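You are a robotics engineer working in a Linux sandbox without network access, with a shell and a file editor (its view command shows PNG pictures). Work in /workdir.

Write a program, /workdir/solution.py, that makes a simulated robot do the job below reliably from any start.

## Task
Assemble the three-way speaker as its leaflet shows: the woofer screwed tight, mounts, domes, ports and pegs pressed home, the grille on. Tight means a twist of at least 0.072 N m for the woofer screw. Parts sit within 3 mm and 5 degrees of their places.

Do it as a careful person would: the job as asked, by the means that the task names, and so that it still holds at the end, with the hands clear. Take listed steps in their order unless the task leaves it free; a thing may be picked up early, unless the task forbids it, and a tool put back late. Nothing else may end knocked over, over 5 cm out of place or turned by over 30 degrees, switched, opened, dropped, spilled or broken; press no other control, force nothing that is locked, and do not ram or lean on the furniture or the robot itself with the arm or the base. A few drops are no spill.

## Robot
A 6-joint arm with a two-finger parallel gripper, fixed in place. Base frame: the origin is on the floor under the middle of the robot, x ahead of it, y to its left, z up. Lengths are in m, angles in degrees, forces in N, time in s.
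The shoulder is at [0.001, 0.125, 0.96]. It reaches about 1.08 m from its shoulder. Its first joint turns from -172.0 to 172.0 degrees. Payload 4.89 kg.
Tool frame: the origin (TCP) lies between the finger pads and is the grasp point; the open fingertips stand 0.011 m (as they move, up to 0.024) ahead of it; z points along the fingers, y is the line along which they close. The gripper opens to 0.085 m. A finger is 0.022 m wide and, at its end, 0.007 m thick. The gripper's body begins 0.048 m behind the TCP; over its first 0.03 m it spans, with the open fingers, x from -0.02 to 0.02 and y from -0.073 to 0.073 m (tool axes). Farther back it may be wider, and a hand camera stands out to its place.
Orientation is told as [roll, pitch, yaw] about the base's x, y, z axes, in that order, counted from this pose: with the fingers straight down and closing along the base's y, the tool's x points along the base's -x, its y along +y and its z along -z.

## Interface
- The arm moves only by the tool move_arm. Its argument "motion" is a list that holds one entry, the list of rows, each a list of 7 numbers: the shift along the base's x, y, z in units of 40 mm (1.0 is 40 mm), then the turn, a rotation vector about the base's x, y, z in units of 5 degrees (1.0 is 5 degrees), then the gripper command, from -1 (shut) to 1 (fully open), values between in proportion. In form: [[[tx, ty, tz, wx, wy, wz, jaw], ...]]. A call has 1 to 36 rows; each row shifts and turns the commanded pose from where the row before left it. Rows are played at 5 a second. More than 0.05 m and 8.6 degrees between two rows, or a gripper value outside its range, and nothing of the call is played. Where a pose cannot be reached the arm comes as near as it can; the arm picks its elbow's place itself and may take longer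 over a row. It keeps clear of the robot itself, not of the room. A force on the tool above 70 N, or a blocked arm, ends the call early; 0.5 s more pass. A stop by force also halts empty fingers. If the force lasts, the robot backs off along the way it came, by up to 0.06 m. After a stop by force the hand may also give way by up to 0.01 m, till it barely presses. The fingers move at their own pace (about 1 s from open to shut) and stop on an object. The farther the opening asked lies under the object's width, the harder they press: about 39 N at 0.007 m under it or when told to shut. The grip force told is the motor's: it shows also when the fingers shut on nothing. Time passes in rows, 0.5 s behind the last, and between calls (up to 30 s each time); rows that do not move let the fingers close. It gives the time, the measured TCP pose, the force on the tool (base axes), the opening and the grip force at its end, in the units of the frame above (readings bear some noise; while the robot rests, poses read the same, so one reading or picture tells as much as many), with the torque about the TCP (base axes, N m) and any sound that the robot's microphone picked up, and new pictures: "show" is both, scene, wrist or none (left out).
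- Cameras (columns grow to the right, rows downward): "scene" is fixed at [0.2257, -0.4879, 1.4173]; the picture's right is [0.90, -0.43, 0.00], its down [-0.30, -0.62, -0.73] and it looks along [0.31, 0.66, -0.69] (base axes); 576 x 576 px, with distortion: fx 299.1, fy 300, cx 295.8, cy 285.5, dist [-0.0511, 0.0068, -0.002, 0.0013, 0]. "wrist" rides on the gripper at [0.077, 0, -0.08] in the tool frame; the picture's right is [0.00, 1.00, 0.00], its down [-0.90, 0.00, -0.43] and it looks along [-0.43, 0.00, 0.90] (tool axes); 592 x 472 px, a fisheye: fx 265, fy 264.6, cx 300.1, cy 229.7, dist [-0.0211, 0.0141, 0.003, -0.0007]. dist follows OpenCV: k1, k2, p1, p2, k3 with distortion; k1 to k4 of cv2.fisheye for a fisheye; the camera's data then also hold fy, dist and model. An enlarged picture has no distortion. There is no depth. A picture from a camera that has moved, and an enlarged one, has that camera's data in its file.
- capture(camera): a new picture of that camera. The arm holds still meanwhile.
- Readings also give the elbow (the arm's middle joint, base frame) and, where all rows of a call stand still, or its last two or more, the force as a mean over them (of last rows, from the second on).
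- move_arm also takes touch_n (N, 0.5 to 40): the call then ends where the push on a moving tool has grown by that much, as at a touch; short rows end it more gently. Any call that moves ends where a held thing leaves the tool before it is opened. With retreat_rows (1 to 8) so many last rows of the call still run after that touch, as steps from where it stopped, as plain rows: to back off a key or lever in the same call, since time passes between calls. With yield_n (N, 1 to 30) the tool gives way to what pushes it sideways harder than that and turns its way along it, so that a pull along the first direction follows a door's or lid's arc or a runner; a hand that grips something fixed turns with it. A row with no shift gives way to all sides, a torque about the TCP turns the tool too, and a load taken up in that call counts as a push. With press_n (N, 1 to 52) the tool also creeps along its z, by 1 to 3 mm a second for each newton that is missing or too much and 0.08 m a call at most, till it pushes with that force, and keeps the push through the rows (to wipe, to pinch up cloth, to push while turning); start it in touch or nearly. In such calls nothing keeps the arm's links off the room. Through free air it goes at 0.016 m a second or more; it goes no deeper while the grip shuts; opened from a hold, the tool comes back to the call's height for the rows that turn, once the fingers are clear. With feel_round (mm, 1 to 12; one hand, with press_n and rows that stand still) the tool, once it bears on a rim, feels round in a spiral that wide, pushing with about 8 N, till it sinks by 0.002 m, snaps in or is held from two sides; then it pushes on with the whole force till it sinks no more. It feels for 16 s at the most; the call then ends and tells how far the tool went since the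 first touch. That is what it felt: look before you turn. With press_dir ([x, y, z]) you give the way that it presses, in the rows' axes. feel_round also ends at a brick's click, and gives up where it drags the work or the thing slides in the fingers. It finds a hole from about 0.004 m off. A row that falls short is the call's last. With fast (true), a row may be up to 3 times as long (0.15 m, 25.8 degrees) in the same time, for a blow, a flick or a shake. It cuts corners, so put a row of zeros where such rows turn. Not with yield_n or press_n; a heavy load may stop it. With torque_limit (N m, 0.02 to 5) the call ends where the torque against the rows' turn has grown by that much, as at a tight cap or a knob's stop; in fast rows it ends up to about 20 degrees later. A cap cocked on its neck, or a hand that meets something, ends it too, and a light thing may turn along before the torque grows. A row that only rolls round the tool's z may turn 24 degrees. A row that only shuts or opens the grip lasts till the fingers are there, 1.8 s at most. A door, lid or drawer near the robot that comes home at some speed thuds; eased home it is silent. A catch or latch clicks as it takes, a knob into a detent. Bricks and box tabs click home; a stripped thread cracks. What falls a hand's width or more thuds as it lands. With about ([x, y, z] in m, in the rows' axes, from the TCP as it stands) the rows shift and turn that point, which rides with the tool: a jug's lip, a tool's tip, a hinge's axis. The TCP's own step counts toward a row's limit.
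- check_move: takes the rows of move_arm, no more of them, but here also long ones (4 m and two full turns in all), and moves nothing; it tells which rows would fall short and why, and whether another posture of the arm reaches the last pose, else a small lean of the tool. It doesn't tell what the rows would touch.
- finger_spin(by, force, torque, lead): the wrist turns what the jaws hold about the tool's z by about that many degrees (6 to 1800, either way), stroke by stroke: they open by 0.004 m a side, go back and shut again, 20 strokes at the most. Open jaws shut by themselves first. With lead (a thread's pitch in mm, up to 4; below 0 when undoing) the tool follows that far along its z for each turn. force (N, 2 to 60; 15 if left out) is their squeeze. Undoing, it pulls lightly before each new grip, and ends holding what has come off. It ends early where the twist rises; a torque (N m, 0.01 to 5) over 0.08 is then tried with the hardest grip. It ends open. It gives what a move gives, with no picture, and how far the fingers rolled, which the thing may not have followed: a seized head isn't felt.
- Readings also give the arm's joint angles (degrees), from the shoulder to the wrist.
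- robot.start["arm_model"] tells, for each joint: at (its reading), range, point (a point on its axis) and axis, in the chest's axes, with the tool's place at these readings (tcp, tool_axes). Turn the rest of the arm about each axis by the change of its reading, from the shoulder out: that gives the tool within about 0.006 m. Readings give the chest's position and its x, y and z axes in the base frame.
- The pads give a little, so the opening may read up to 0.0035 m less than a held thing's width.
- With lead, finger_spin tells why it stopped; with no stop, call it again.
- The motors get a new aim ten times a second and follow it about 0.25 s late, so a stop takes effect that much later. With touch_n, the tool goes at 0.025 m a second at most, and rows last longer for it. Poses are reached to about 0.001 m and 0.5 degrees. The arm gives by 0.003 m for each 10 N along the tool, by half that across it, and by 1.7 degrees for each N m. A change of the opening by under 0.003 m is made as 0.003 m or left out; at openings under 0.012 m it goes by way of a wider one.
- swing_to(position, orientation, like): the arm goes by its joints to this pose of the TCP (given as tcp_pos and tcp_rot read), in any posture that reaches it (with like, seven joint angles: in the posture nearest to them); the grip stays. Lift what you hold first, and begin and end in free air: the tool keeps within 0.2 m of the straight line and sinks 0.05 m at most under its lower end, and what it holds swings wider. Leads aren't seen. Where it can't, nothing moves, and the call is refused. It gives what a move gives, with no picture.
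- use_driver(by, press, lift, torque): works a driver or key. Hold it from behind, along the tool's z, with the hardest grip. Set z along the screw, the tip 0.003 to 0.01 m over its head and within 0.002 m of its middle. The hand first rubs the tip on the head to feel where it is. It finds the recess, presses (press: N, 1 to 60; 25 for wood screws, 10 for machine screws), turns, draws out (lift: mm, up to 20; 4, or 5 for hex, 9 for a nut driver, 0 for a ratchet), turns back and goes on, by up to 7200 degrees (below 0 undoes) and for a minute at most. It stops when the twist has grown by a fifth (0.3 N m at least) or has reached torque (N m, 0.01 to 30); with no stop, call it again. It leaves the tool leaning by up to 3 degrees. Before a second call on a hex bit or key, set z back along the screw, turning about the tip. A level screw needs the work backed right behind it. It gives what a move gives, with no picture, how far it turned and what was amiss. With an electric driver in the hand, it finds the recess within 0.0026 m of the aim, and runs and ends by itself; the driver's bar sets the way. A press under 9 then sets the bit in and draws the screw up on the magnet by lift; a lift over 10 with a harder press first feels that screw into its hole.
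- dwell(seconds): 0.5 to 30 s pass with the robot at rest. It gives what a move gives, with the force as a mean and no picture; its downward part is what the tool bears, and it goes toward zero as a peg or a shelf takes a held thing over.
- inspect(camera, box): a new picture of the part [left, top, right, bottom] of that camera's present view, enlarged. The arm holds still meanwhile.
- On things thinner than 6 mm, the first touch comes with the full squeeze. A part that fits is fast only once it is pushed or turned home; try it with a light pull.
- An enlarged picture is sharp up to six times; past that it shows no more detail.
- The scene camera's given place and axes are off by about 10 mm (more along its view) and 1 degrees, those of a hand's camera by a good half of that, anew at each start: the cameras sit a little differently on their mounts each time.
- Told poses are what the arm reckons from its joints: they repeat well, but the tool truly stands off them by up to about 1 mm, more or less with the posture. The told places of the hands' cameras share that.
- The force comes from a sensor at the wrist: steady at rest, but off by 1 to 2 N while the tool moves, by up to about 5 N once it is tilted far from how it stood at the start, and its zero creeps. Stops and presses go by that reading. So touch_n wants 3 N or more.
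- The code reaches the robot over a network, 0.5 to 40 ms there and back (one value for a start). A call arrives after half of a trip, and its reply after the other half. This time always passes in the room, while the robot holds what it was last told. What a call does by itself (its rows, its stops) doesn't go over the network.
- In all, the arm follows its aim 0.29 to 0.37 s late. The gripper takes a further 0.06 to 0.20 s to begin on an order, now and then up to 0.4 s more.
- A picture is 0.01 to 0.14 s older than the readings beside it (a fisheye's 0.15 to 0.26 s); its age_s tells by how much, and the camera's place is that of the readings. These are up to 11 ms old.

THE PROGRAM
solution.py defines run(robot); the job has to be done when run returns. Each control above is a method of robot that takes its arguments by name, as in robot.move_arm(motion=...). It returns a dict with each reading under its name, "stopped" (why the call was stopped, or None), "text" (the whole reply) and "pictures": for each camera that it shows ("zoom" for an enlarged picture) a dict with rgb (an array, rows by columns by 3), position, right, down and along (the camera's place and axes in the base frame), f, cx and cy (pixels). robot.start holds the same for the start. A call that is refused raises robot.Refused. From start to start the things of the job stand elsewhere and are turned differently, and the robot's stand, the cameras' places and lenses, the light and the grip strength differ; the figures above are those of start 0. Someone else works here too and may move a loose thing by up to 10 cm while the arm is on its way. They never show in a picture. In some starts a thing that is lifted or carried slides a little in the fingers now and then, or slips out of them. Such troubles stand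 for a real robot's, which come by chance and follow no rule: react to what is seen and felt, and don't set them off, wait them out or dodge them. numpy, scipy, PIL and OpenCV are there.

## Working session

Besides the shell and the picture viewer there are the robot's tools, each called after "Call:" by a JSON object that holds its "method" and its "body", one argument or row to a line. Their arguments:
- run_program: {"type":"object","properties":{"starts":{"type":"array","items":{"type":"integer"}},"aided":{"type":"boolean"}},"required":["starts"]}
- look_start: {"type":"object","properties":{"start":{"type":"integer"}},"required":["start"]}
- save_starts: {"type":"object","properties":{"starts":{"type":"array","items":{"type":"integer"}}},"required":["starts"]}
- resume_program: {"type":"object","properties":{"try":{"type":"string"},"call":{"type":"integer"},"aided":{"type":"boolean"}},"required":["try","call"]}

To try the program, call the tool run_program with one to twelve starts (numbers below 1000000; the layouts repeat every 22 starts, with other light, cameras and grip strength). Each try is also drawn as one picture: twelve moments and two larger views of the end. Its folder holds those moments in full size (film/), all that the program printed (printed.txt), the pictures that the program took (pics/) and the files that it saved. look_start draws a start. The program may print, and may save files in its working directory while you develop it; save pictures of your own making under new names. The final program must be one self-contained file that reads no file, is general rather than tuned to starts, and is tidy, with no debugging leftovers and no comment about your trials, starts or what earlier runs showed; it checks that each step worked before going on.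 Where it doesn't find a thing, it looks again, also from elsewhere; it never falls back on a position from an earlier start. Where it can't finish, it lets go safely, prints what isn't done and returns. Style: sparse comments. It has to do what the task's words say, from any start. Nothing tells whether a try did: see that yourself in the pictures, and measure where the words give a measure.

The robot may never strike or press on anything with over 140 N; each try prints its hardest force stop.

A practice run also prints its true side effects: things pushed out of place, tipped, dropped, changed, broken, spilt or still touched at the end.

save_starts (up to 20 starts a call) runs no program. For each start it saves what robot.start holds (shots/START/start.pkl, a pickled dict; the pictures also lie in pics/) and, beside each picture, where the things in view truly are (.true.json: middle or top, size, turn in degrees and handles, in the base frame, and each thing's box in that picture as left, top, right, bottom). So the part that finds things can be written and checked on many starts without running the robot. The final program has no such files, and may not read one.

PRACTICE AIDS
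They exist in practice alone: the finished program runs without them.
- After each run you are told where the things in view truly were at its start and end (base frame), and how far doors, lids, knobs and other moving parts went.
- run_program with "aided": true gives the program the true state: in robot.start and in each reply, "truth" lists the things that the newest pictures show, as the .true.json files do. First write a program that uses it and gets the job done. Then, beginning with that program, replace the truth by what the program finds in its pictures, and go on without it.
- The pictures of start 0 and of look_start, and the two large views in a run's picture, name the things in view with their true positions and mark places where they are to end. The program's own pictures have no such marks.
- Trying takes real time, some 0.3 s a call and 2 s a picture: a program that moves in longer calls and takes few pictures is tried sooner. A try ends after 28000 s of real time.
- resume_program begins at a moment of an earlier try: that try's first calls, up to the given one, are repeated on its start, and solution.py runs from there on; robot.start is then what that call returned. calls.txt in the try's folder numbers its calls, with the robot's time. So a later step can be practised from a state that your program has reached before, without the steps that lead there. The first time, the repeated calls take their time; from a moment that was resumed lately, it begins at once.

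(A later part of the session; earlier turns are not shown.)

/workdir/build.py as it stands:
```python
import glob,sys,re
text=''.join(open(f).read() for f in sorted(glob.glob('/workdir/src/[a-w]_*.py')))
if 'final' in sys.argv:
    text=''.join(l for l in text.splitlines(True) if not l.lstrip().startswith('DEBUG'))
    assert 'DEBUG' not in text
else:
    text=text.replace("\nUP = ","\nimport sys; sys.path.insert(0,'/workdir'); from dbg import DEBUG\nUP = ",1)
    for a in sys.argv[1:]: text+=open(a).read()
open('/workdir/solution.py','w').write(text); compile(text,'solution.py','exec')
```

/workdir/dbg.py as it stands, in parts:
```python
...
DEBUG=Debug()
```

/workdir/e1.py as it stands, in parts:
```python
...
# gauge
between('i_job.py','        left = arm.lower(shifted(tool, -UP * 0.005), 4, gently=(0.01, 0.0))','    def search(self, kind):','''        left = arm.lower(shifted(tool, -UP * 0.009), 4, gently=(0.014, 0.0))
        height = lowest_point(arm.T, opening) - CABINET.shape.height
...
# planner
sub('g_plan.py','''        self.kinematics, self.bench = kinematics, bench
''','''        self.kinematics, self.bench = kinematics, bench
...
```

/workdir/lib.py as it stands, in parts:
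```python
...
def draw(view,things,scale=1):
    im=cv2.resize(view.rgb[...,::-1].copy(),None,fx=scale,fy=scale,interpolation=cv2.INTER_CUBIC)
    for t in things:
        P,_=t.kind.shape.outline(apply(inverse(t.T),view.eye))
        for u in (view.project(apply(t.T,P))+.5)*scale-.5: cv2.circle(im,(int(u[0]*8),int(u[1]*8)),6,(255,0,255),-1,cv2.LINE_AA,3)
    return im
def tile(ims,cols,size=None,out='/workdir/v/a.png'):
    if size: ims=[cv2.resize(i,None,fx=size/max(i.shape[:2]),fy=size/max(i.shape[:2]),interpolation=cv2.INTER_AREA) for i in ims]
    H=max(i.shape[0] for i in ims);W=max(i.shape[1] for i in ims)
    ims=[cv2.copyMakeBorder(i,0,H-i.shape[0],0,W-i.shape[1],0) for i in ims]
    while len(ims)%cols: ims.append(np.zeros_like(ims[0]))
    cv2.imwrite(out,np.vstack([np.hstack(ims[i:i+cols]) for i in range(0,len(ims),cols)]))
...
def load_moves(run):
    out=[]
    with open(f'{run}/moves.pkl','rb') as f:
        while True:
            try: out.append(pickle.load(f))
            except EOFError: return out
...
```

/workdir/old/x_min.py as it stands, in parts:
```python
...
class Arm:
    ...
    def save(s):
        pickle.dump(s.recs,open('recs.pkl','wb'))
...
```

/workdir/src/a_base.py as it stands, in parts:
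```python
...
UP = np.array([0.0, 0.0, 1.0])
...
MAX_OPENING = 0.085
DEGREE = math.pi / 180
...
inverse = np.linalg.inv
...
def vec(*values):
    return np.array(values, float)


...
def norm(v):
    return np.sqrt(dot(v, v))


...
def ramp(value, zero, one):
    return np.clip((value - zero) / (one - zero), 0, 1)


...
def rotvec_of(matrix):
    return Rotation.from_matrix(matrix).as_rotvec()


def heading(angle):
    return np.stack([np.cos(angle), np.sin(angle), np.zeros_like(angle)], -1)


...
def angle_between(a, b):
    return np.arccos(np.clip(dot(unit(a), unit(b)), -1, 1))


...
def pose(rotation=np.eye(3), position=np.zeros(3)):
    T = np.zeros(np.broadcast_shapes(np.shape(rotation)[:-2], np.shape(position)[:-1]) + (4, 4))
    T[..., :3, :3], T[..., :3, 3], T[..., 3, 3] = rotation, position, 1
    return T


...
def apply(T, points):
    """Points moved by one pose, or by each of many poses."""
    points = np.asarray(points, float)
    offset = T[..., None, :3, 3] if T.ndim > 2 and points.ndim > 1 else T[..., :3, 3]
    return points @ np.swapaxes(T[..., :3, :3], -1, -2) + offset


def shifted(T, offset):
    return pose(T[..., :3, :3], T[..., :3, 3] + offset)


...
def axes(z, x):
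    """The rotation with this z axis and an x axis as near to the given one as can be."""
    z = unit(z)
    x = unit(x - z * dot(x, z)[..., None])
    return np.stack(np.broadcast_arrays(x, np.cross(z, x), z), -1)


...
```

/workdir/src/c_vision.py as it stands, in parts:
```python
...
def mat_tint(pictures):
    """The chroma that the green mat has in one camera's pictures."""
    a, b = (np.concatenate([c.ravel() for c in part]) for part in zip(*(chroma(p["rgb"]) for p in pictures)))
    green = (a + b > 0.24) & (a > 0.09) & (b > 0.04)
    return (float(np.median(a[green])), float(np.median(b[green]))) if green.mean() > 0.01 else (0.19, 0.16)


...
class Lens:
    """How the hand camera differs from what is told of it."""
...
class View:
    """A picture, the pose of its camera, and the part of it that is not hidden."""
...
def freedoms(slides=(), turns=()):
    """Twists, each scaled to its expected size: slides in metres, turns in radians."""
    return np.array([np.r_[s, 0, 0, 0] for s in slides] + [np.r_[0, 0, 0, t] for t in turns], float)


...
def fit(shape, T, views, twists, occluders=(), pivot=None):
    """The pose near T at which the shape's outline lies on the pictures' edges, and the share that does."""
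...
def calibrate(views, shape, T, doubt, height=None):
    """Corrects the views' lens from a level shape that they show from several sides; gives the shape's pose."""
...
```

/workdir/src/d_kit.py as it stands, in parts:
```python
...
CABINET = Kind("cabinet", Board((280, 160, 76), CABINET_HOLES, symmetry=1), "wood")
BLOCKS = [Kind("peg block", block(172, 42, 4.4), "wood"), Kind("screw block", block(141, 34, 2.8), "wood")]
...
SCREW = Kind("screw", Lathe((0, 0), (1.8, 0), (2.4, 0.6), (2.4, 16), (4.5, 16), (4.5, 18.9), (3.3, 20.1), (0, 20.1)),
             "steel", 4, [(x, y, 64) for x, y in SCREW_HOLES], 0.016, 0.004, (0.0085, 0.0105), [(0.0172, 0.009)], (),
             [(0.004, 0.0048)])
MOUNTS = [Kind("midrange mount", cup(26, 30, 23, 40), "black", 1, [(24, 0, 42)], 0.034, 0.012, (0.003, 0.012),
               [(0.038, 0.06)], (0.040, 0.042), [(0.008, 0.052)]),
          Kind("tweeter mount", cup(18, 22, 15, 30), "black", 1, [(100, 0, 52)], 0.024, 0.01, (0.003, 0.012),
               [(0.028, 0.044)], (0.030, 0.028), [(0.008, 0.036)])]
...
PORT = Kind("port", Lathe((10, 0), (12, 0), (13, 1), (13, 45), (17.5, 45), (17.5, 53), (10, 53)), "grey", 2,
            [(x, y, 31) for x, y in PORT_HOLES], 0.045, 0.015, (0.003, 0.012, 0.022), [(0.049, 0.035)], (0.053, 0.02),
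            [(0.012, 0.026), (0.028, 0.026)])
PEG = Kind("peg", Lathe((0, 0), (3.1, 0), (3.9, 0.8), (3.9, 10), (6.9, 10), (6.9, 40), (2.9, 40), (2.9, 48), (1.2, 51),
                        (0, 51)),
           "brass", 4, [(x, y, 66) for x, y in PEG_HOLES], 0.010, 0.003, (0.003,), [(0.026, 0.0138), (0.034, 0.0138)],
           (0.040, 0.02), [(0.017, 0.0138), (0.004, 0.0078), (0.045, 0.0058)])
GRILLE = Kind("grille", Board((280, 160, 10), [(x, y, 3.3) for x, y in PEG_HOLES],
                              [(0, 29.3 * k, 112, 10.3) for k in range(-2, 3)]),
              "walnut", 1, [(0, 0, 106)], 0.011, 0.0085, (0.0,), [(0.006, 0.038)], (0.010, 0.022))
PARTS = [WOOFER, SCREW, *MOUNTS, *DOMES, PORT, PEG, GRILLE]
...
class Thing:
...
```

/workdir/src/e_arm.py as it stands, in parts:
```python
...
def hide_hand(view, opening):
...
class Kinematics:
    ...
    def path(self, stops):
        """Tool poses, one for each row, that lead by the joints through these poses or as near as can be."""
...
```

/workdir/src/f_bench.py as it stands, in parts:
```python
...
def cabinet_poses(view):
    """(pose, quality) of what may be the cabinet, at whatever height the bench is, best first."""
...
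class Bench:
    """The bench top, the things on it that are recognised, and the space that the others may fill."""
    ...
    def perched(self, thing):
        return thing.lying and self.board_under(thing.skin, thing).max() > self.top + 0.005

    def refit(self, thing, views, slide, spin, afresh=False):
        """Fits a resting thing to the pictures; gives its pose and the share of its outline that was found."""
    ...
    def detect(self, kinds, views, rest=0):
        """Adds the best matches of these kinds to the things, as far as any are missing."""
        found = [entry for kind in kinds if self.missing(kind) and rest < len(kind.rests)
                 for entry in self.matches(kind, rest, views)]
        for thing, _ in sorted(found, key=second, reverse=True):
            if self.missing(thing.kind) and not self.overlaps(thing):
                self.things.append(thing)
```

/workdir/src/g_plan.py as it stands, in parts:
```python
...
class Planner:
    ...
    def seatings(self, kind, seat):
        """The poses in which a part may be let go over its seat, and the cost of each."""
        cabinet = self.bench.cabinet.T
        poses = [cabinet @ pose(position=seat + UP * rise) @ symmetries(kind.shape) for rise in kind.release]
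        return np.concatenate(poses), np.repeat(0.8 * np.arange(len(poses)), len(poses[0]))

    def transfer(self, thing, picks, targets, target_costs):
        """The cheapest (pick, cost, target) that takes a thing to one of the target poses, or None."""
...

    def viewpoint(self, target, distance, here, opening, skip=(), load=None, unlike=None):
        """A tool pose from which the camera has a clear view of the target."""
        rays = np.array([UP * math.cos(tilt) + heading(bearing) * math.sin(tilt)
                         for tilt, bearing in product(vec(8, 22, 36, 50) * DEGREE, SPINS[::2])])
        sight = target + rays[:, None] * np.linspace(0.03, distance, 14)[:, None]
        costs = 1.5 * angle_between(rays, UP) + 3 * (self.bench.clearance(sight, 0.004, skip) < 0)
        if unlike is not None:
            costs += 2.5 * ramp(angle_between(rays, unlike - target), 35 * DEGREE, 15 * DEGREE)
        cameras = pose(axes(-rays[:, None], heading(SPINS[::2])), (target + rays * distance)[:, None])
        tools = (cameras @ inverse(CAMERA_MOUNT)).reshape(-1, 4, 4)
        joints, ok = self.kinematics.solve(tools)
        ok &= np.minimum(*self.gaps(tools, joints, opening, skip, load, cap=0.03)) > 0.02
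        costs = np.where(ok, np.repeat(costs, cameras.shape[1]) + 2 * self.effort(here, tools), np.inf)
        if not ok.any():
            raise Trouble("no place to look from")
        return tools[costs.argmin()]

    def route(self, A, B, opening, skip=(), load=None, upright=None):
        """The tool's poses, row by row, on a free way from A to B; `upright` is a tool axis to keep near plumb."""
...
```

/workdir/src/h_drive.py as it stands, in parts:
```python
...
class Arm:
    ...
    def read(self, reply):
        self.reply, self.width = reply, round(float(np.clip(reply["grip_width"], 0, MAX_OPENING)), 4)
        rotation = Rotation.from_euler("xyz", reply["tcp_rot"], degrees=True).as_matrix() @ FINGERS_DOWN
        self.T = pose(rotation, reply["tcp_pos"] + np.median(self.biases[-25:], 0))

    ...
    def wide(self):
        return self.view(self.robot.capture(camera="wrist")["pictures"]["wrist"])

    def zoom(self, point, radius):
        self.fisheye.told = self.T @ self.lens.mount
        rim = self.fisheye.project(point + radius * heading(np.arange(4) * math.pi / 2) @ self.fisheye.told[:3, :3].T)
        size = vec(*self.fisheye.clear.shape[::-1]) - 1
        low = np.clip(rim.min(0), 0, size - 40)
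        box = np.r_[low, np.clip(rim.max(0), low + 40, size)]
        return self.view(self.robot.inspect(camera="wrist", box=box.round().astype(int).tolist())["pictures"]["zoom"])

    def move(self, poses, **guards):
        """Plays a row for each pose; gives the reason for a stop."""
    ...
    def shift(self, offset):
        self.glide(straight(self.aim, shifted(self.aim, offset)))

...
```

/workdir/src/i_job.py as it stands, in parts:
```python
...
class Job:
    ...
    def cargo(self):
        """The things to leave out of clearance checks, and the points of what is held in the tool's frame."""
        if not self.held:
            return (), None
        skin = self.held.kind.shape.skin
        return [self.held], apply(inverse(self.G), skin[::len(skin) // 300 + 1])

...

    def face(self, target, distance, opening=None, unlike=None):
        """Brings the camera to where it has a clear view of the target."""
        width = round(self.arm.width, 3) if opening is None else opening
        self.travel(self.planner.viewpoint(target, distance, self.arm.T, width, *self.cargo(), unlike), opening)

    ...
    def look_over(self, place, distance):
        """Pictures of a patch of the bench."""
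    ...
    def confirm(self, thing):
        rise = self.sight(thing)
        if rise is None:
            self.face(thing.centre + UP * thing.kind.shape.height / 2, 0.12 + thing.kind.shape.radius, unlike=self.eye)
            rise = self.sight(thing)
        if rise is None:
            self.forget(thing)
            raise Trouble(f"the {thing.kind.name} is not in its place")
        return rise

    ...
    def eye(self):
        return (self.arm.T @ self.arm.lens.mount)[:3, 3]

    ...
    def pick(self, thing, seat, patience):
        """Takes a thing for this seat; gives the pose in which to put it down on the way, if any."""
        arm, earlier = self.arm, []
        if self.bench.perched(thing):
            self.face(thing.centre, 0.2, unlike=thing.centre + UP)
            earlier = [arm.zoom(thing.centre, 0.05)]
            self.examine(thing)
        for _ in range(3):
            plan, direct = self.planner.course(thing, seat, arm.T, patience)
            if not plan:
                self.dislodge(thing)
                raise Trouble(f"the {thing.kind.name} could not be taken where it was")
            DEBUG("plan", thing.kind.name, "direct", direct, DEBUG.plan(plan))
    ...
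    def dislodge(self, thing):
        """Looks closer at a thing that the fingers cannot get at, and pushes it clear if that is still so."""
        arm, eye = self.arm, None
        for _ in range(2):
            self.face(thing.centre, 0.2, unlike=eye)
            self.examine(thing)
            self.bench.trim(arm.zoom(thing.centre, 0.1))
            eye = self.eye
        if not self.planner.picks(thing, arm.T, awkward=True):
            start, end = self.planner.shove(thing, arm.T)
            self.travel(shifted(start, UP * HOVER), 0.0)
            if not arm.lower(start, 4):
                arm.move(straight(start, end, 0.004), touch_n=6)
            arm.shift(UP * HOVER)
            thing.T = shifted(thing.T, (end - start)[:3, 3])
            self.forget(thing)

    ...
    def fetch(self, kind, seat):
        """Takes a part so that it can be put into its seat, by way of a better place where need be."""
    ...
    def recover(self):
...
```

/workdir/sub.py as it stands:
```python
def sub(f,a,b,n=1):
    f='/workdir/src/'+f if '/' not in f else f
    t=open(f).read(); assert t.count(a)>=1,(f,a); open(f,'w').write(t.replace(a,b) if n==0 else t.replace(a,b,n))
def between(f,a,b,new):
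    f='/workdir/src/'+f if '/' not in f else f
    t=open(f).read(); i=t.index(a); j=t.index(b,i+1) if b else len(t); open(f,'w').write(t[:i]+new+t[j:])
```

View /workdir/v/m.jpg

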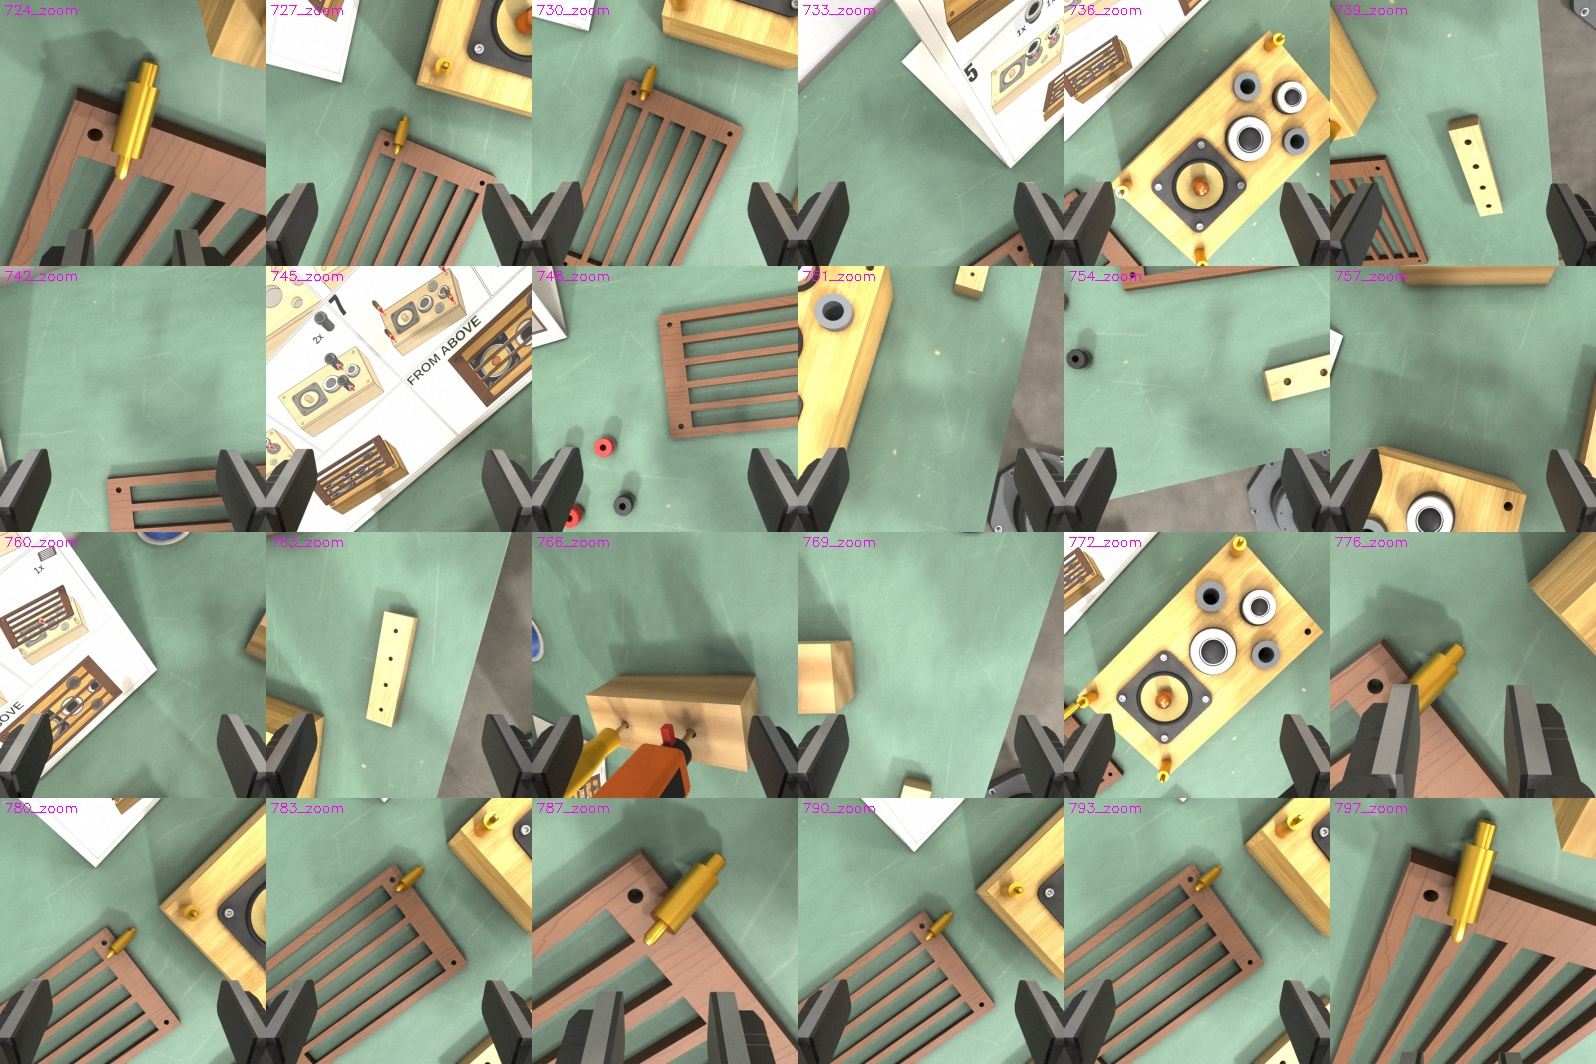

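```bash
cd /workdir && cat lib.py && cat t60.py && ls runs/041_start101/pics/*.png | head -90 | xargs -n1 basename | tr '\n' ' '; cat runs/041_start101/pics/724_zoom.json; sed -n 660,680p runs/041_start101/calls.txt
```

```text
import glob,pickle,time,sys
from dbg import DEBUG
for _f in sorted(glob.glob('/workdir/src/[a-w]_*.py')): exec(compile(open(_f).read(),_f,'exec'))
np.set_printoptions(precision=4,suppress=True,linewidth=200)
NAMES={'cabinet':'three-way cabinet','woofer':'square woofer','grille':'slatted grille','midrange dome':'dome midrange','tweeter dome':'dome tweeter','port':'bass port','peg':'grille peg','screw':'woofer screw'}
def L(s,n): return pickle.load(open(f'/workdir/data/{s}/{n}.pkl','rb'))
def draw(view,things,scale=1):
    im=cv2.resize(view.rgb[...,::-1].copy(),None,fx=scale,fy=scale,interpolation=cv2.INTER_CUBIC)
    for t in things:
        P,_=t.kind.shape.outline(apply(inverse(t.T),view.eye))
        for u in (view.project(apply(t.T,P))+.5)*scale-.5: cv2.circle(im,(int(u[0]*8),int(u[1]*8)),6,(255,0,255),-1,cv2.LINE_AA,3)
    return im
def tile(ims,cols,size=None,out='/workdir/v/a.png'):
    if size: ims=[cv2.resize(i,None,fx=size/max(i.shape[:2]),fy=size/max(i.shape[:2]),interpolation=cv2.INTER_AREA) for i in ims]
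    H=max(i.shape[0] for i in ims);W=max(i.shape[1] for i in ims)
    ims=[cv2.copyMakeBorder(i,0,H-i.shape[0],0,W-i.shape[1],0) for i in ims]
    while len(ims)%cols: ims.append(np.zeros_like(ims[0]))
    cv2.imwrite(out,np.vstack([np.hstack(ims[i:i+cols]) for i in range(0,len(ims),cols)]))
def load_views(s):
    recs=L(s,'recs'); E,g,C=L(s,'cal2'); lens=Lens(mat_tint([p for p in recs if p['tag']=='calwide']),E,g)
    V={}
    for p in recs[2:]:
        v=View(p,lens); hide_hand(v,.085); V.setdefault(p['tag'],[]).append(v)
    return V,C
KINDS={k.name:k for k in PARTS+BLOCKS+[CABINET]}
def load_bench(s):
    things,frame,depth,bits,shape=L(s,'bench'); kin=Kinematics(L(s,'start'))
    b=Bench.__new__(Bench); b.things=[Thing(KINDS[n],T) for n,T in things]; b.cabinet=b.things[0]; b.base=kin.base; b.top=b.cabinet.T[2,3]
    b.frame,b.depth=frame,depth; b.filled=np.unpackbits(bits)[:np.prod(shape)].reshape(shape).astype(bool)
    back=b.ORIGIN[1]+np.arange(shape[1])*b.CELL>depth
    b.filled&=ndimage.binary_dilation(ndimage.binary_opening(b.filled[...,1:3].all(-1),np.ones((2,2))))[...,None]|back[None,:,None]; b.measure_clutter()
    return b,kin
def load_fit(run,n,scale=1):
    d=pickle.load(open(f'{run}/f{n:03d}.pkl','rb')); lens=Lens(*d['lens']); views=[]
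    for png,told,focal,centre,fisheye,clear in d['views']:
        rgb=cv2.imdecode(png,1); clear=np.unpackbits(clear)[:rgb.shape[0]*rgb.shape[1]].reshape(rgb.shape[:2])
        if scale!=1: rgb=cv2.resize(rgb,None,fx=scale,fy=scale,interpolation=cv2.INTER_AREA); clear=cv2.resize(clear,rgb.shape[1::-1],interpolation=cv2.INTER_NEAREST)
        v=View.__new__(View); v.rgb,v.lens,v.told,v.focal,v.centre,v.fisheye,v.clear,v.colours=rgb,lens,told,focal*scale,(centre+.5)*scale-.5,fisheye,clear,{}
        views.append(v)
    b=Bench.__new__(Bench); b.things=[Thing(KINDS[k],T,np.zeros(3) if s else None) for k,T,s in d['things']]; b.cabinet=b.things[0]; b.top=b.cabinet.T[2,3]
    t=Thing(KINDS[d['kind']],d['T0']); b.things.append(t)
    return d,b,t,views
def load_moves(run):
    out=[]
    with open(f'{run}/moves.pkl','rb') as f:
        while True:
            try: out.append(pickle.load(f))
            except EOFError: return out
def load_state(run,nn):
    s=pickle.load(open(f'/workdir/runs/{run}/state{nn:02d}.pkl','rb')); kin=Kinematics(pickle.load(open(f'/workdir/runs/{run}/start.pkl','rb')))
    b=object.__new__(Bench); b.things=[Thing(KINDS[n],T,seat) for n,T,seat in s['things']]
    b.cabinet=b.things[0]; b.base=kin.base; b.top=s['top']; b.frame=s['frame']; b.depth=s['depth']; b.refuted=[]; 
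    b.filled=np.unpackbits(s['bits'])[:np.prod(s['shape'])].reshape(s['shape']).astype(bool); b.measure_clutter()
    return b,kin,Planner(kin,b)
def load_pics(run,t0,t1,lens,width=0.085):
    import json
    from PIL import Image
    calls=[l.split() for l in open(f'/workdir/runs/{run}/calls.txt') if l[0].isdigit()]
    times=[float(c[1]) for c in calls if c[3] in ('capture','inspect')]
    files=sorted(glob.glob(f'/workdir/runs/{run}/pics/*.json'),key=lambda f:int(f.split('/')[-1].split('_')[0]))[2:]
    out=[]
    for f,t in zip(files,times):
        if t0<=t<=t1:
            d=json.load(open(f)); d['rgb']=np.array(Image.open(f[:-4]+'png').convert('RGB')); v=View(d,lens); hide_hand(v,width); v.time=t; v.name=f.split('/')[-1]; out.append(v)
    return out
from lib import *
rows=[]
DEBUG.detail=lambda *a: rows.append(a)
for s in map(int,sys.argv[1:]):
    V,C=load_views(s); th=L(s,'truth'); rows.clear()
    wides=V['calwide']+V['survey']; zooms=V['cal']+V['tile']
    b=Bench(Thing(CABINET,C),vec(.06,0,.96),wides)
    b.detect([GRILLE,*BLOCKS],wides); b.detect(PARTS,zooms+wides)
    low={}
    for name,c,score,q,foot,like in rows:
        if any(t.kind.name==name and norm(t.centre-c)<1e-6 for t in b.things):
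            low[name]=np.minimum(low.get(name,[9,9]),[q,like])
    bad=[]
    for t in b.things[1:]:
        c=[vec(*x['centre']) for x in th if x['name']==NAMES.get(t.kind.name,t.kind.name)]
        e=min([norm((x-t.centre)) for x in c],default=0)*1000
        if e>3.5 and "block" not in t.kind.name: bad.append((t.kind.name,round(float(e),1)))
    print(s,' '.join(f"{k[:3]}{k[-5:-3] if ' ' in k else ''}:{v[0]:.2f}/{v[1]:.2f}" for k,v in sorted(low.items())),'missing',[k.name for k in PARTS+BLOCKS if b.missing(k)],bad,flush=True)
000_scene.png 000_wrist.png 001_wrist.png 004_wrist.png 005_zoom.png 007_zoom.png 009_wrist.png 010_zoom.png 013_wrist.png 014_zoom.png 017_wrist.png 018_zoom.png 020_wrist.png 021_zoom.png 024_wrist.png 025_zoom.png 027_wrist.png 028_zoom.png 031_wrist.png 032_zoom.png 034_wrist.png 035_zoom.png 038_wrist.png 039_zoom.png 041_wrist.png 042_zoom.png 044_wrist.png 045_zoom.png 048_wrist.png 049_zoom.png 051_wrist.png 052_zoom.png 055_wrist.png 056_zoom.png 059_wrist.png 060_zoom.png 062_wrist.png 063_zoom.png 066_wrist.png 067_zoom.png 069_wrist.png 070_zoom.png 073_wrist.png 074_zoom.png 076_wrist.png 077_zoom.png 079_wrist.png 080_zoom.png 085_wrist.png 086_zoom.png 093_zoom.png 099_zoom.png 102_zoom.png 106_zoom.png 110_zoom.png 116_zoom.png 117_zoom.png 121_zoom.png 122_zoom.png 125_zoom.png 136_zoom.png 142_zoom.png 143_zoom.png 147_zoom.png 148_zoom.png 152_zoom.png 154_zoom.png 165_zoom.png 171_zoom.png 172_zoom.png 177_zoom.png 178_zoom.png 181_zoom.png 183_zoom.png 186_zoom.png 188_zoom.png 190_zoom.png 192_zoom.png 195_zoom.png 206_zoom.png 212_zoom.png 213_zoom.png 218_zoom.png 219_zoom.png 223_zoom.png 224_zoom.png 273_zoom.png 274_zoom.png 276_zoom.png 277_zoom.png {"position": [0.669, 0.54, 0.8836], "right": [-0.5017, -0.865, -0.0041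], "down": [-0.6579, 0.3784, 0.6511], "along": [-0.5616, 0.3294, -0.759], "f": 998.0, "cx": 313.5, "cy": 381.5, "age_s": 0.194}660 1302.4 s move_arm
661 1302.4 s inspect
662 1304.7 s move_arm
663 1306.5 s move_arm
664 1306.5 s inspect
665 1306.5 s capture
666 1310.2 s move_arm
667 1312.6 s move_arm
668 1312.6 s inspect
669 1315.2 s move_arm
670 1317.1 s move_arm
671 1317.1 s inspect
672 1317.1 s capture
673 1319.4 s move_arm
674 1319.4 s inspect
675 1319.5 s capture
676 1322.1 s move_arm
677 1322.2 s inspect
678 1322.2 s capture
679 1325.3 s move_arm
680 1325.3 s inspect
```

```bash
cd /workdir && cat >> lib.py <<'EOF'
def pic(run,name,lens,width=0.085):
    import json
    from PIL import Image
    f=glob.glob(f'/workdir/runs/{run}/pics/{name:03d}_*.json')[0]
    d=json.load(open(f)); d['rgb']=np.array(Image.open(f[:-4]+'png').convert('RGB')); v=View(d,lens); hide_hand(v,width); v.name=name; return v
def resurvey(run,first,last):
    "bench and lens from the survey pictures first..last of a run"
    import os
    cache=f'/workdir/runs/{run}/resurvey.pkl'
    names=[int(f.split('/')[-1][:3]) for f in sorted(glob.glob(f'/workdir/runs/{run}/pics/*.json'))]
    lens=Lens((0.19,0.16)); views=[pic(run,n,lens) for n in names if first<=n<=last]
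    wides=[v for v in views if v.fisheye is not None]; lens.tint=mat_tint([{'rgb':v.rgb} for v in wides[:6]])
    if os.path.exists(cache): T,lens.correction,lens.gain=pickle.load(open(cache,'rb'))
    else:
        T=cabinet_poses(wides[0])[0][0]; T=calibrate(views[:12],CABINET.shape,T,0.012); T=calibrate(views,CABINET.shape,T,0.003,0.72)
        pickle.dump((T,lens.correction,lens.gain),open(cache,'wb'))
    b=Bench(Thing(CABINET,T),vec(.06,0,.96),wides); b.detect([GRILLE,*BLOCKS],views)
    return b,lens,views
EOF
cat > t65.py <<'EOF'
from lib import *
run='041_start101'
b,lens,views=resurvey(run,9,80)
DEBUG.detail=lambda *a: print('  cand',*a)
b.detect([PEG],views)
for t in b.things: print(t.kind.name,t.centre,t.T[:3,2],b.perched(t))
pickle.dump([(t.kind.name,t.T) for t in b.things],open('o1','wb'))
EOF
export OMP_NUM_THREADS=1 OPENBLAS_NUM_THREADS=1; time python3 t65.py; ls runs/041_start101/pics/*.png | awk -F/ '{print $NF}' | awk -F_ '$1>690 && $1<730' | tr '\n' ' '
```

```text
  cand peg [0.3093 0.6574 0.7269] 0.73 0.77 1.0 0.71
  cand peg [0.542  0.6634 0.7353] 0.71 0.76 0.66 0.77
  cand peg [0.5137 0.6011 0.7354] 0.7 0.71 1.0 0.69
  cand peg [0.583  0.5862 0.7356] 0.59 0.39 0.66 0.7
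  cand peg [0.9785 0.2155 0.7269] 0.54 0.1 0.39 0.0
  cand peg [1.0071 0.2122 0.7269] 0.51 0.08 0.42 0.03
  cand peg [0.9662 0.1331 0.7269] 0.45 0.13 0.37 0.0
  cand peg [0.9114 0.1269 0.7269] 0.43 0.12 0.78 0.0
  cand peg [0.8824 0.0643 0.7269] 0.36 0.1 0.88 0.0
  cand peg [0.8713 0.0857 0.7269] 0.32 0.07 1.0 0.0
cabinet [0.6725 0.3897 0.758 ] [0. 0. 1.] False
grille [0.4543 0.6716 0.725 ] [0. 0. 1.] False
peg [0.3093 0.6574 0.7269] [ 0.2009 -0.9796 -0.    ] False
peg [0.542  0.6634 0.7353] [0.349 0.932 0.098] True
peg [0.5137 0.6011 0.7354] [-0.4951 -0.8599 -0.1243] True
697_zoom.png 698_zoom.png 700_zoom.png 701_zoom.png 708_zoom.png 709_zoom.png 712_zoom.png 713_wrist.png 716_zoom.png 719_zoom.png 720_wrist.png 724_zoom.png 727_zoom.png 728_wrist.png 
real	0m27.714s
user	0m27.191s
sys	0m0.484s
```

```bash
cd /workdir && cat > t66.py <<'EOF'
from lib import *
run='041_start101'
b,lens,views=resurvey(run,9,80)
V={n:pic(run,n,lens,w) for n,w in ((712,.085),(716,.025),(719,.085),(724,.025),(727,.085),(730,.085),(776,.025),(780,.085),(783,.085),(787,.025),(797,.025),(850,.025))}
best=[]
for yaw in (-52,128):
  for tilt in (-.4,-.25,0,.25,.4):
    T=pose(axes(heading(yaw*DEGREE)*math.cos(tilt)+UP*math.sin(tilt),-UP)); T=shifted(T,vec(.584,.589,.736)-apply(T,PEG.shape.middle))
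    T,q=fit(PEG.shape,T,[V[724],V[787],V[797]],freedoms(np.eye(3)*.002,np.eye(3)*.08))
    best.append((q,T))
q,T=max(best,key=lambda x:x[0]); print(q,apply(T,PEG.shape.middle),T[:3,2],np.degrees(np.arcsin(T[2,2])))
true=Thing(PEG,T); np.save('o2.npy',T)
DEBUG.detail=lambda *a: print('  cand',*a)
for n in (712,719,727,730,780,783):
    b.things=b.things[:2]; b.detect([PEG],[V[n]])
    for t in b.things[2:]: print(n,(t.centre-true.centre)*1000,t.T[:3,2],b.perched(t))
    for t in b.things[2:3]:
        for m in (724,787,797):
            T,q=b.refit(t,[V[m]],0.002,0.08,afresh=True); print('      ',m,round(q,2),(apply(T,PEG.shape.middle)-true.centre)*1000,T[:3,2])
tile([draw(V[n],[true]) for n in (716,724,776,787,797,850)],3,500)
EOF
export OMP_NUM_THREADS=1 OPENBLAS_NUM_THREADS=1; time python3 t66.py
```

```text
0.722707423580786 [0.5836 0.5901 0.7356] [-0.5795  0.6307  0.5161] 31.071689983457443
  cand peg [0.6145 0.5579 0.7348] 0.52 0.82 0.55 0.95
  cand peg [0.8408 0.3305 0.7338] 0.52 0.7 0.58 0.95
  cand peg [0.6245 0.5321 0.7931] 0.39 0.63 0.59 0.93
  cand peg [0.8116 0.3429 0.7976] 0.38 0.58 0.55 0.93
  cand peg [0.6273 0.4338 0.8001] 0.31 0.35 0.0 0.76
712 [ 30.8297 -32.1785  -0.7409] [-0.3335  0.7635 -0.5531] True
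712 [ 257.148  -259.5646   -1.8175] [ 0.7773 -0.3805 -0.5011] True
712 [ 227.988  -247.1903   62.0062] [-0.7215  0.3186  0.6147] True
       724 0.13 [ 25.8288 -33.8307  -8.4541] [ 0.4985 -0.8667 -0.0165]
       787 0.06 [ 26.4068 -28.782   -8.4029] [-0.3727  0.9279 -0.0073]
       797 0.19 [ 25.3745 -32.7711  -8.5754] [-0.4733  0.8809  0.0079]
  cand peg [0.6205 0.4342 0.7948] 0.41 0.31 0.0 0.79
  cand peg [0.6279 0.5195 0.7947] 0.38 0.35 0.48 0.86
  cand peg [0.6284 0.5179 0.8007] 0.39 0.72 0.41 0.85
  cand peg [0.6127 0.4331 0.7979] 0.38 0.21 1.0 0.67
  cand peg [0.6141 0.5243 0.8029] 0.3 0.38 0.63 0.35
  cand peg [0.5836 0.5896 0.7307] 0.72 0.69 0.59 0.84
  cand peg [0.6267 0.5176 0.8012] 0.39 0.7 0.39 0.83
  cand peg [0.6299 0.5209 0.7951] 0.38 0.44 0.24 0.85
real	0m17.802s
user	0m17.576s
sys	0m0.244s
```

View /workdir/v/a.png

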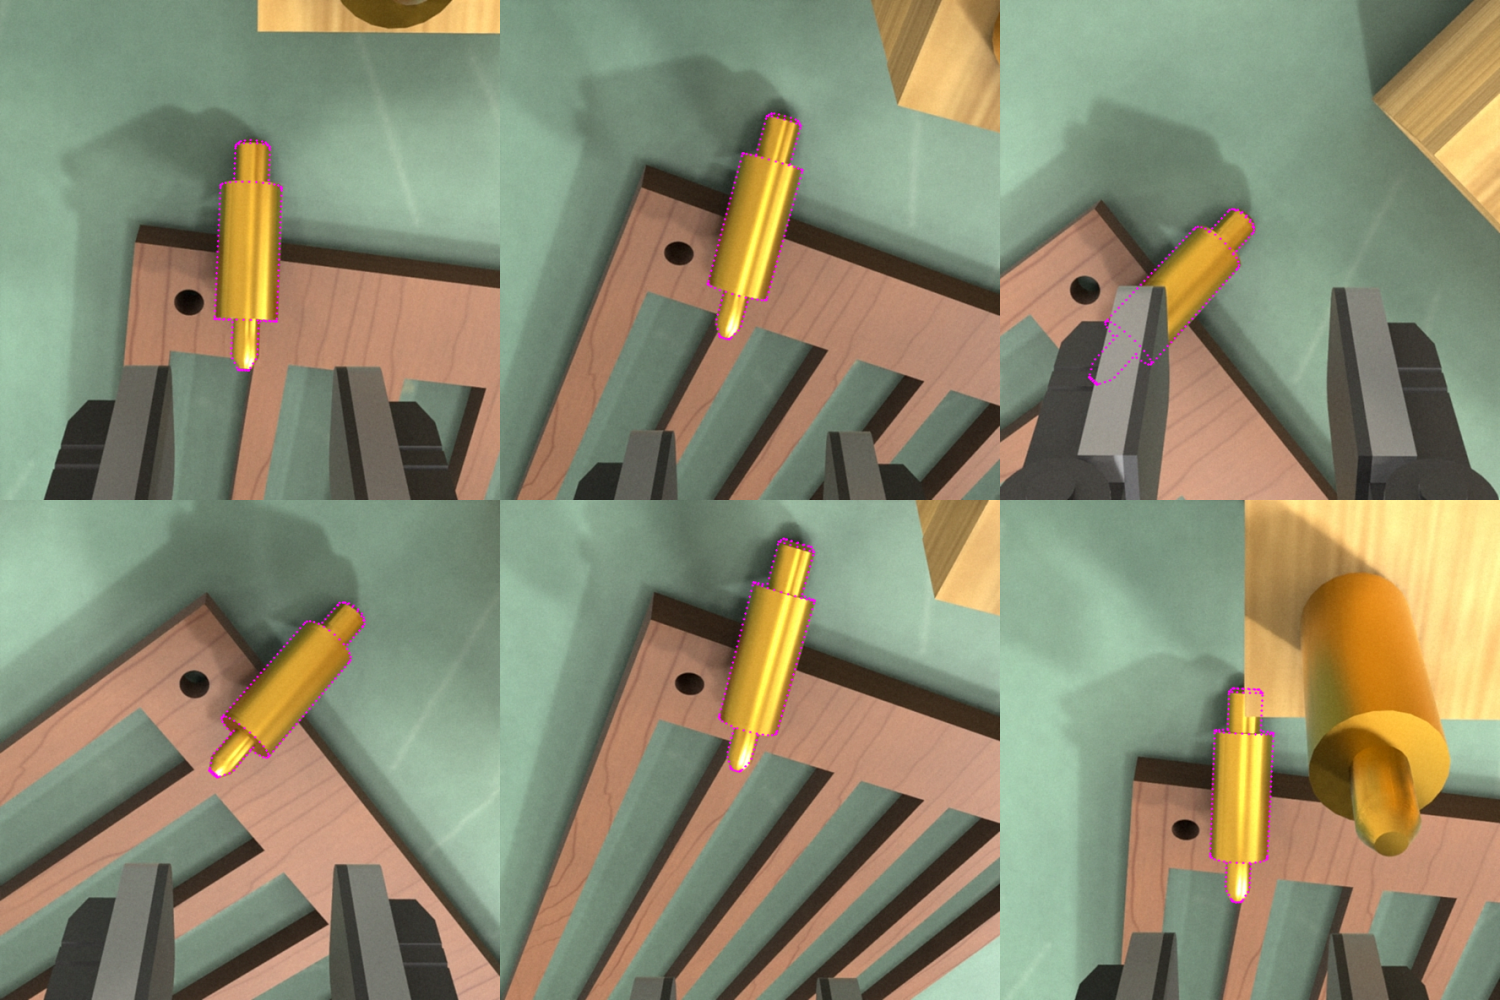

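```bash
cd /workdir && cat > t67.py <<'EOF'
from lib import *
import re,os
slips=[];over={}
for run in sorted(glob.glob('runs/03[3-8]_start*')):
    if not os.path.exists(run+'/moves.pkl') or not glob.glob(run+'/state*.pkl'): continue
    C=pickle.load(open(sorted(glob.glob(run+'/state*.pkl'))[-1],'rb'))['things'][0][1]
    M=load_moves(run); log=open(run+'/log.txt').read().splitlines()
    grips=[(float(l.split()[0]),l.split(' grip ')[1].split(' width')[0]) for l in log if re.match(r'\s*[\d.]+\s+\d+ grip ',l)]
    for t0,kind in grips:
        prev=t0; first=None
        for m in M:
            if m['t']<=t0+0.06: continue
            n=len(m['chain'])-1; loc=apply(inverse(C),m['chain'][1:,:3,3]); inside=(abs(loc[:,0])<.15)&(abs(loc[:,1])<.09)
            if m['stop'] and 'left the tool' in m['stop']:
                p=apply(inverse(C),m['T'][:3,3]); slips.append((run[5:],kind,round(m['t']-t0,1),np.round(p*1000))); break
            if inside.any():
                first=m['t']-0.5-0.2*(n-inside.argmax())-t0; break
            if m['t']>t0+14 or (m['w']>0.012 and kind=='screw'): break
        if first: over.setdefault(kind,[]).append(first)
for s in slips: print(s)
for k,v in over.items(): print(k,len(v),np.round(np.percentile(v,[10,50,90]),1))
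EOF
python3 t67.py; grep -c "left the tool" runs/03[3-8]_start*/printed.txt | grep -v ":0"
```

```text
('035_start46', 'screw', 6.8, array([  34., -177.,   33.]))
('035_start46', 'screw', 3.0, array([  13., -176.,  166.]))
('035_start46', 'peg', 1.1, array([-125.,   44.,  160.]))
('036_start43', 'screw', 2.7, array([ 122., -123.,  230.]))
('036_start43', 'midrange dome', 3.3, array([ 33., -32., 147.]))
('037_start32', 'peg', 1.1, array([-361., -248.,   86.]))
('037_start32', 'peg', 1.2, array([-353., -257.,   82.]))
('037_start32', 'peg', 1.2, array([-279., -101.,   89.]))
('038_start35', 'grille', 2.9, array([-326.,   49.,  180.]))
('038_start40', 'port', 1.3, array([  94., -176.,   87.]))
('038_start40', 'peg', 5.3, array([  41., -185.,   93.]))
('038_start56', 'screw', 2.5, array([-183., -248.,  168.]))
woofer 24 [2.4 2.6 2.9]
screw 97 [3.1 4.1 5.8]
midrange mount 21 [2.4 2.7 3.2]
tweeter mount 21 [2.4 2.6 2.9]
midrange dome 21 [2.4 2.8 3.3]
tweeter dome 21 [2.5 3.1 4.3]
port 44 [3.5 4.2 4.8]
peg 105 [2.6 4.5 5.1]
grille 20 [3.1 3.3 3.4]
runs/035_start46/printed.txt:3
runs/036_start42/printed.txt:1
runs/036_start43/printed.txt:2
runs/037_start32/printed.txt:3
runs/038_start35/printed.txt:1
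runs/038_start40/printed.txt:2
runs/038_start56/printed.txt:1
```

```bash
cd /workdir && cat > e2.py <<'EOF'
# experiment: drop parts over the cabinet and photograph where they land
import pickle
def drop_one(kind, seat, back, n):
    job.grasp=None; job.planner.spurned=[]
    job.fetch(kind, seat); thing=job.held
    plan=job.planner.transfer(thing, [(job.grasp, 0, thing.T)], *job.planner.seatings(kind, seat))
    goal=inverse(bench.cabinet.T)@plan[2]; mouth=seat[2]+kind.travel-goal[2,3]
    B=shifted(bench.cabinet.T@goal, UP*(mouth+0.018))@job.G
    path=job.planner.route(arm.T,B,round(arm.width,3),*job.cargo(),job.G[2,:3] if kind.shape.symmetry else None)
    path=np.array([*path,path[-1],path[-1],path[-1]]); k=max(len(path)-3-back,1)
    chain=np.array([arm.aim,*path[:k+2]]); turns=rotvec_of(chain[1:,:3,:3]@np.swapaxes(chain[:-1,:3,:3],1,2))
    jaws=np.full(len(turns),-1.0); jaws[max(k-2,0):]=2*(job.grasp.width+0.012)/MAX_OPENING-1
    rows=np.column_stack([np.diff(chain[:,:3,3],axis=0)/0.04,turns/(5*DEGREE),jaws])
    for i in range(0,len(rows),36): arm.read(robot.move_arm(motion=[rows[i:i+36].round(5).tolist()]))
    arm.aim=arm.T; arm.opening=job.grasp.width+0.012; arm.move([arm.aim]*2)
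    thing.T=arm.T@inverse(job.G); last=thing.centre; bench.things.remove(thing); job.held=None
    arm.shift(UP*0.05)
    views=job.look_over(last,0.3); truth=robot.capture(camera='wrist')['truth']
    name={'woofer':'square woofer','grille':'slatted grille','midrange dome':'dome midrange','tweeter dome':'dome tweeter','port':'bass port','peg':'grille peg','screw':'woofer screw'}.get(kind.name,kind.name)
    c=[vec(*x['centre']) if 'centre' in x else vec(*x['middle']) for x in truth if x['name']==name]
    c=[x for x in c if all(norm(x-y)>0.006 for y in taken+[t.centre for t in bench.things if t.kind is kind])]
    true=min(c,key=lambda x:norm(x-last)) if c else None
    print(n,kind.name,'back',back,'of',len(path)-3,'last',np.round(apply(inverse(bench.cabinet.T),last)*1000),'true',None if true is None else np.round(apply(inverse(bench.cabinet.T),true)*1000))
    if true is not None:
        taken.append(true); eyes=[]
        for _ in range(3):
            job.face(true,0.17+1.2*kind.shape.radius,MAX_OPENING,unlike=eyes); eyes.append(job.eye)
            views.append(arm.wide() if kind is GRILLE else arm.zoom(true,1.5*kind.shape.radius+0.03))
    t=Thing(kind,pose(position=(last if true is None else true)-kind.shape.middle))
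    DEBUG.fit('drop',t,t.T,0.0,views)
taken=[]
seats={k:list(np.array(k.seats)/1000) for k in PARTS}
EOF
python3 - <<'EOF'
from sub import *
sub('g_plan.py','''def viewpoint(self, target, distance, here, opening, skip=(), load=None, unlike=None):
        """A tool pose from which the camera has a clear view of the target."""''','''def viewpoint(self, target, distance, here, opening, skip=(), load=None, unlike=()):
        """A tool pose from which the camera has a clear view of the target, unlike that from some other places."""''')
sub('g_plan.py','''        if unlike is not None:
            costs += 2.5 * ramp(angle_between(rays, unlike - target), 35 * DEGREE, 15 * DEGREE)''','''        for eye in unlike:
            costs += 2.5 * ramp(angle_between(rays, eye - target), 35 * DEGREE, 15 * DEGREE)''')
sub('i_job.py','def face(self, target, distance, opening=None, unlike=None):','def face(self, target, distance, opening=None, unlike=()):')
sub('i_job.py','0.12 + thing.kind.shape.radius, unlike=self.eye)','0.12 + thing.kind.shape.radius,\n                      unlike=[self.eye])')
sub('i_job.py','unlike=thing.centre + UP)','unlike=[thing.centre + UP])')
sub('i_job.py','''        arm, eye = self.arm, None
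        for _ in range(2):
            self.face(thing.centre, 0.2, unlike=eye)''','''        arm, eyes = self.arm, []
        for _ in range(2):
            self.face(thing.centre, 0.2, unlike=eyes)''')
sub('i_job.py','''            eye = self.eye
''','''            eyes.append(self.eye)
''')
EOF
grep -n "unlike" src/*.py | cut -c1-150; python3 -c "
import json;print(json.load(open('shots/1/pics/000_wrist.true.json')))" 2>&1 | cut -c1-600; ls shots | head -30 | tr '\n' ' '; cat runs/038_start33/printed.txt; ls runs/038_start33/state* | tr '\n' ' '
```

```text
src/g_plan.py:260:    def viewpoint(self, target, distance, here, opening, skip=(), load=None, unlike=()):
src/g_plan.py:261:        """A tool pose from which the camera has a clear view of the target, unlike that from some other places."""
src/g_plan.py:266:        for eye in unlike:
src/i_job.py:103:    def face(self, target, distance, opening=None, unlike=()):
src/i_job.py:106:        self.travel(self.planner.viewpoint(target, distance, self.arm.T, width, *self.cargo(), unlike), opening)
src/i_job.py:282:                      unlike=[self.eye])
src/i_job.py:299:            self.face(thing.centre, 0.2, unlike=[thing.centre + UP])
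src/i_job.py:343:            self.face(thing.centre, 0.2, unlike=eyes)
{'time_s': 0.0, 'things': [{'name': 'three-way cabinet', 'centre': [0.752, 0.473, 0.758], 'size': [0.28, 0.16, 0.076], 'yaw': 137.0, 'tilt': 0, 'foot_top_z': [0.72, 0.796], 'box': [338, 165, 506, 343]}, {'name': 'square woofer', 'centre': [1.019, 0.371, 0.753], 'size': [0.093, 0.093, 0.066], 'yaw': 147.0, 'tilt': 0, 'foot_top_z': [0.72, 0.786], 'box': [328, 338, 383, 378]}, {'name': 'slatted grille', 'centre': [0.511, 0.683, 0.725], 'size': [0.28, 0.16, 0.01], 'yaw': -41.0, 'tilt': 0, 'foot_top_z': [0.72, 0.73], 'box': [437, 29, 580, 219]}, {'name': 'midrange mount', 'centre': [0.548, 0.387, 0
0 1 10 11 12 13 14 15 16 17 18 19 2 20 21 28 3 34 4 5 6 7 8 9 the screw slid in the fingers; trying again
the screw was not gripped; trying again
the screw is not where it was; trying again
the screw is not tight; trying again
the peg is not where it was; trying again
The speaker is assembled.
runs/038_start33/state00.pkl runs/038_start33/state01.pkl runs/038_start33/state02.pkl runs/038_start33/state03.pkl runs/038_start33/state04.pkl runs/038_start33/state05.pkl runs/038_start33/state06.pkl runs/038_start33/state07.pkl runs/038_start33/state08.pkl runs/038_start33/state09.pkl runs/038_start33/state10.pkl runs/038_start33/state11.pkl runs/038_start33/state12.pkl runs/038_start33/state13.pkl runs/038_start33/state14.pkl runs/038_start33/state15.pkl runs/038_start33/state16.pkl runs/038_start33/state17.pkl runs/038_start33/state18.pkl runs/038_start33/state19.pkl 
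```

```bash
cd /workdir && wc -l runs/03[678]_start*/printed.txt | grep " 1 " ; cat e2.py > e3.py; cat >> e3.py <<'EOF'
for n,(kind,k,back) in enumerate([(SCREW,0,0),(SCREW,1,1),(SCREW,2,2),(SCREW,3,1),(MOUNTS[0],0,1),(PORT,0,0),(PORT,1,1),(PEG,0,0),(PEG,1,1),(PEG,2,2)]):
    try: drop_one(kind,seats[kind][k],back,n)
    except Trouble as e: print(n,'trouble',e); job.recover()
EOF
sed -i 's/^taken=\[\]/taken=[]/' e3.py; python3 resume.py 037_start25 19 : e3.py
```

```text
   1 runs/036_start27/printed.txt
   1 runs/037_start31/printed.txt
   1 runs/038_start37/printed.txt
   1 runs/038_start41/printed.txt
['79 144.5 s move_arm', '80 144.6 s inspect'] 144.5
```

```bash
cd /workdir && python3 resume.py 037_start31 19 : e3.py
```

```text
['77 136.2 s move_arm', '78 136.3 s inspect'] 136.2
```

Call:
{"method": "resume_program", "body": {
  "try": "037_start31",
  "call": 78,
  "aided": true
}}

```text
start 31: the program ran to its end; ended at 661 s after 255 calls; force stops 0; side effects: none; picture: runs/042_start31/film.png
truly, at the start (base frame, m): three-way cabinet middle [0.742, 0.389, 0.758], turned -45.0 degrees; square woofer middle [1.028, 0.299, 0.753], turned -51.0 degrees; slatted grille middle [0.54, 0.617, 0.725], turned -40.0 degrees; midrange mount middle [0.579, 0.244, 0.74], turned -114.0 degrees; dome midrange middle [0.931, 0.38, 0.739], turned 131.0 degrees; tweeter mount middle [0.668, 0.167, 0.735], turned 29.0 degrees; dome tweeter middle [0.909, 0.152, 0.734], turned 50.0 degrees; bass port middle [0.646, 0.294, 0.736], turned -128.0 degrees; bass port middle [0.918, -0.017, 0.736], turned -102.0 degrees; grille peg middle [0.447, 0.537, 0.727], turned 124.0 degrees; grille peg middle [0.634, 0.667, 0.729], turned -17.0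 degrees; grille peg middle [0.384, 0.42, 0.727], turned 98.0 degrees; grille peg middle [0.382, 0.583, 0.727], turned 79.0 degrees; screw block middle [0.788, 0.096, 0.73], turned -45.0 degrees
truly, at the end (base frame, m): three-way cabinet middle [0.756, 0.395, 0.758], turned -43.0 degrees; square woofer middle [0.71, 0.437, 0.785], turned -43.0 degrees; slatted grille middle [0.54, 0.617, 0.725], turned -40.0 degrees; woofer screw middle [0.709, 0.489, 0.797], turned 112.0 degrees; woofer screw middle [0.713, 0.385, 0.799], turned -42.0 degrees; woofer screw middle [0.651, 0.427, 0.802], turned -8.0 degrees; woofer screw middle [0.766, 0.44, 0.805], turned -21.0 degrees; midrange mount middle [0.773, 0.375, 0.81], turned -80.0 degrees; dome midrange middle [0.932, 0.381, 0.739], turned 131.0 degrees; tweeter mount middle [0.668, 0.167, 0.735], turned 29.0 degrees; dome tweeter middle [0.909, 0.152, 0.734], turned 50.0 degrees; bass port middle [0.757, 0.307, 0.822], turned -61.0 degrees; bass port middle [0.839, 0.385, 0.779], turned -88.0 degrees; grille peg middle [0.877, 0.378, 0.803], turned -179.0 degrees; grille peg middle [0.634, 0.667, 0.729], turned -17.0 degrees; grille peg middle [0.702, 0.526, 0.822], turned -176.0 degrees
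truly, parts that move: way bar (green end pushed in: it drives in; red: o slides from -5 (shut) to 5 (open) mm: 5 at the start, 5 to 5 on the way, 5 at the end
0 screw back 0 of 23 last [-25.  37. 107.] true [-23.  39.  86.]
1 screw back 1 of 38 last [-99.  37. 108.] true [-98.  36.  78.]
2 screw back 2 of 29 last [-99. -37. 108.] true [-98. -48.  83.]
3 screw back 1 of 25 last [-25. -37. 109.] true [-24. -37.  80.]
4 midrange mount back 1 of 12 last [ 24.   0. 114.] true [27. -4. 92.]
5 port back 0 of 21 last [ 68.  49. 120.] true [69. 48. 60.]
6 port back 1 of 24 last [ 68. -49. 121.] true [ 70. -48. 103.]
7 peg back 0 of 24 last [126.  66. 119.] true [104.  87.  84.]
8 peg back 1 of 25 last [-126.   66.  119.] true [-125.   67.  103.]
9 peg back 2 of 22 last [-126.  -67.  119.] true None
```

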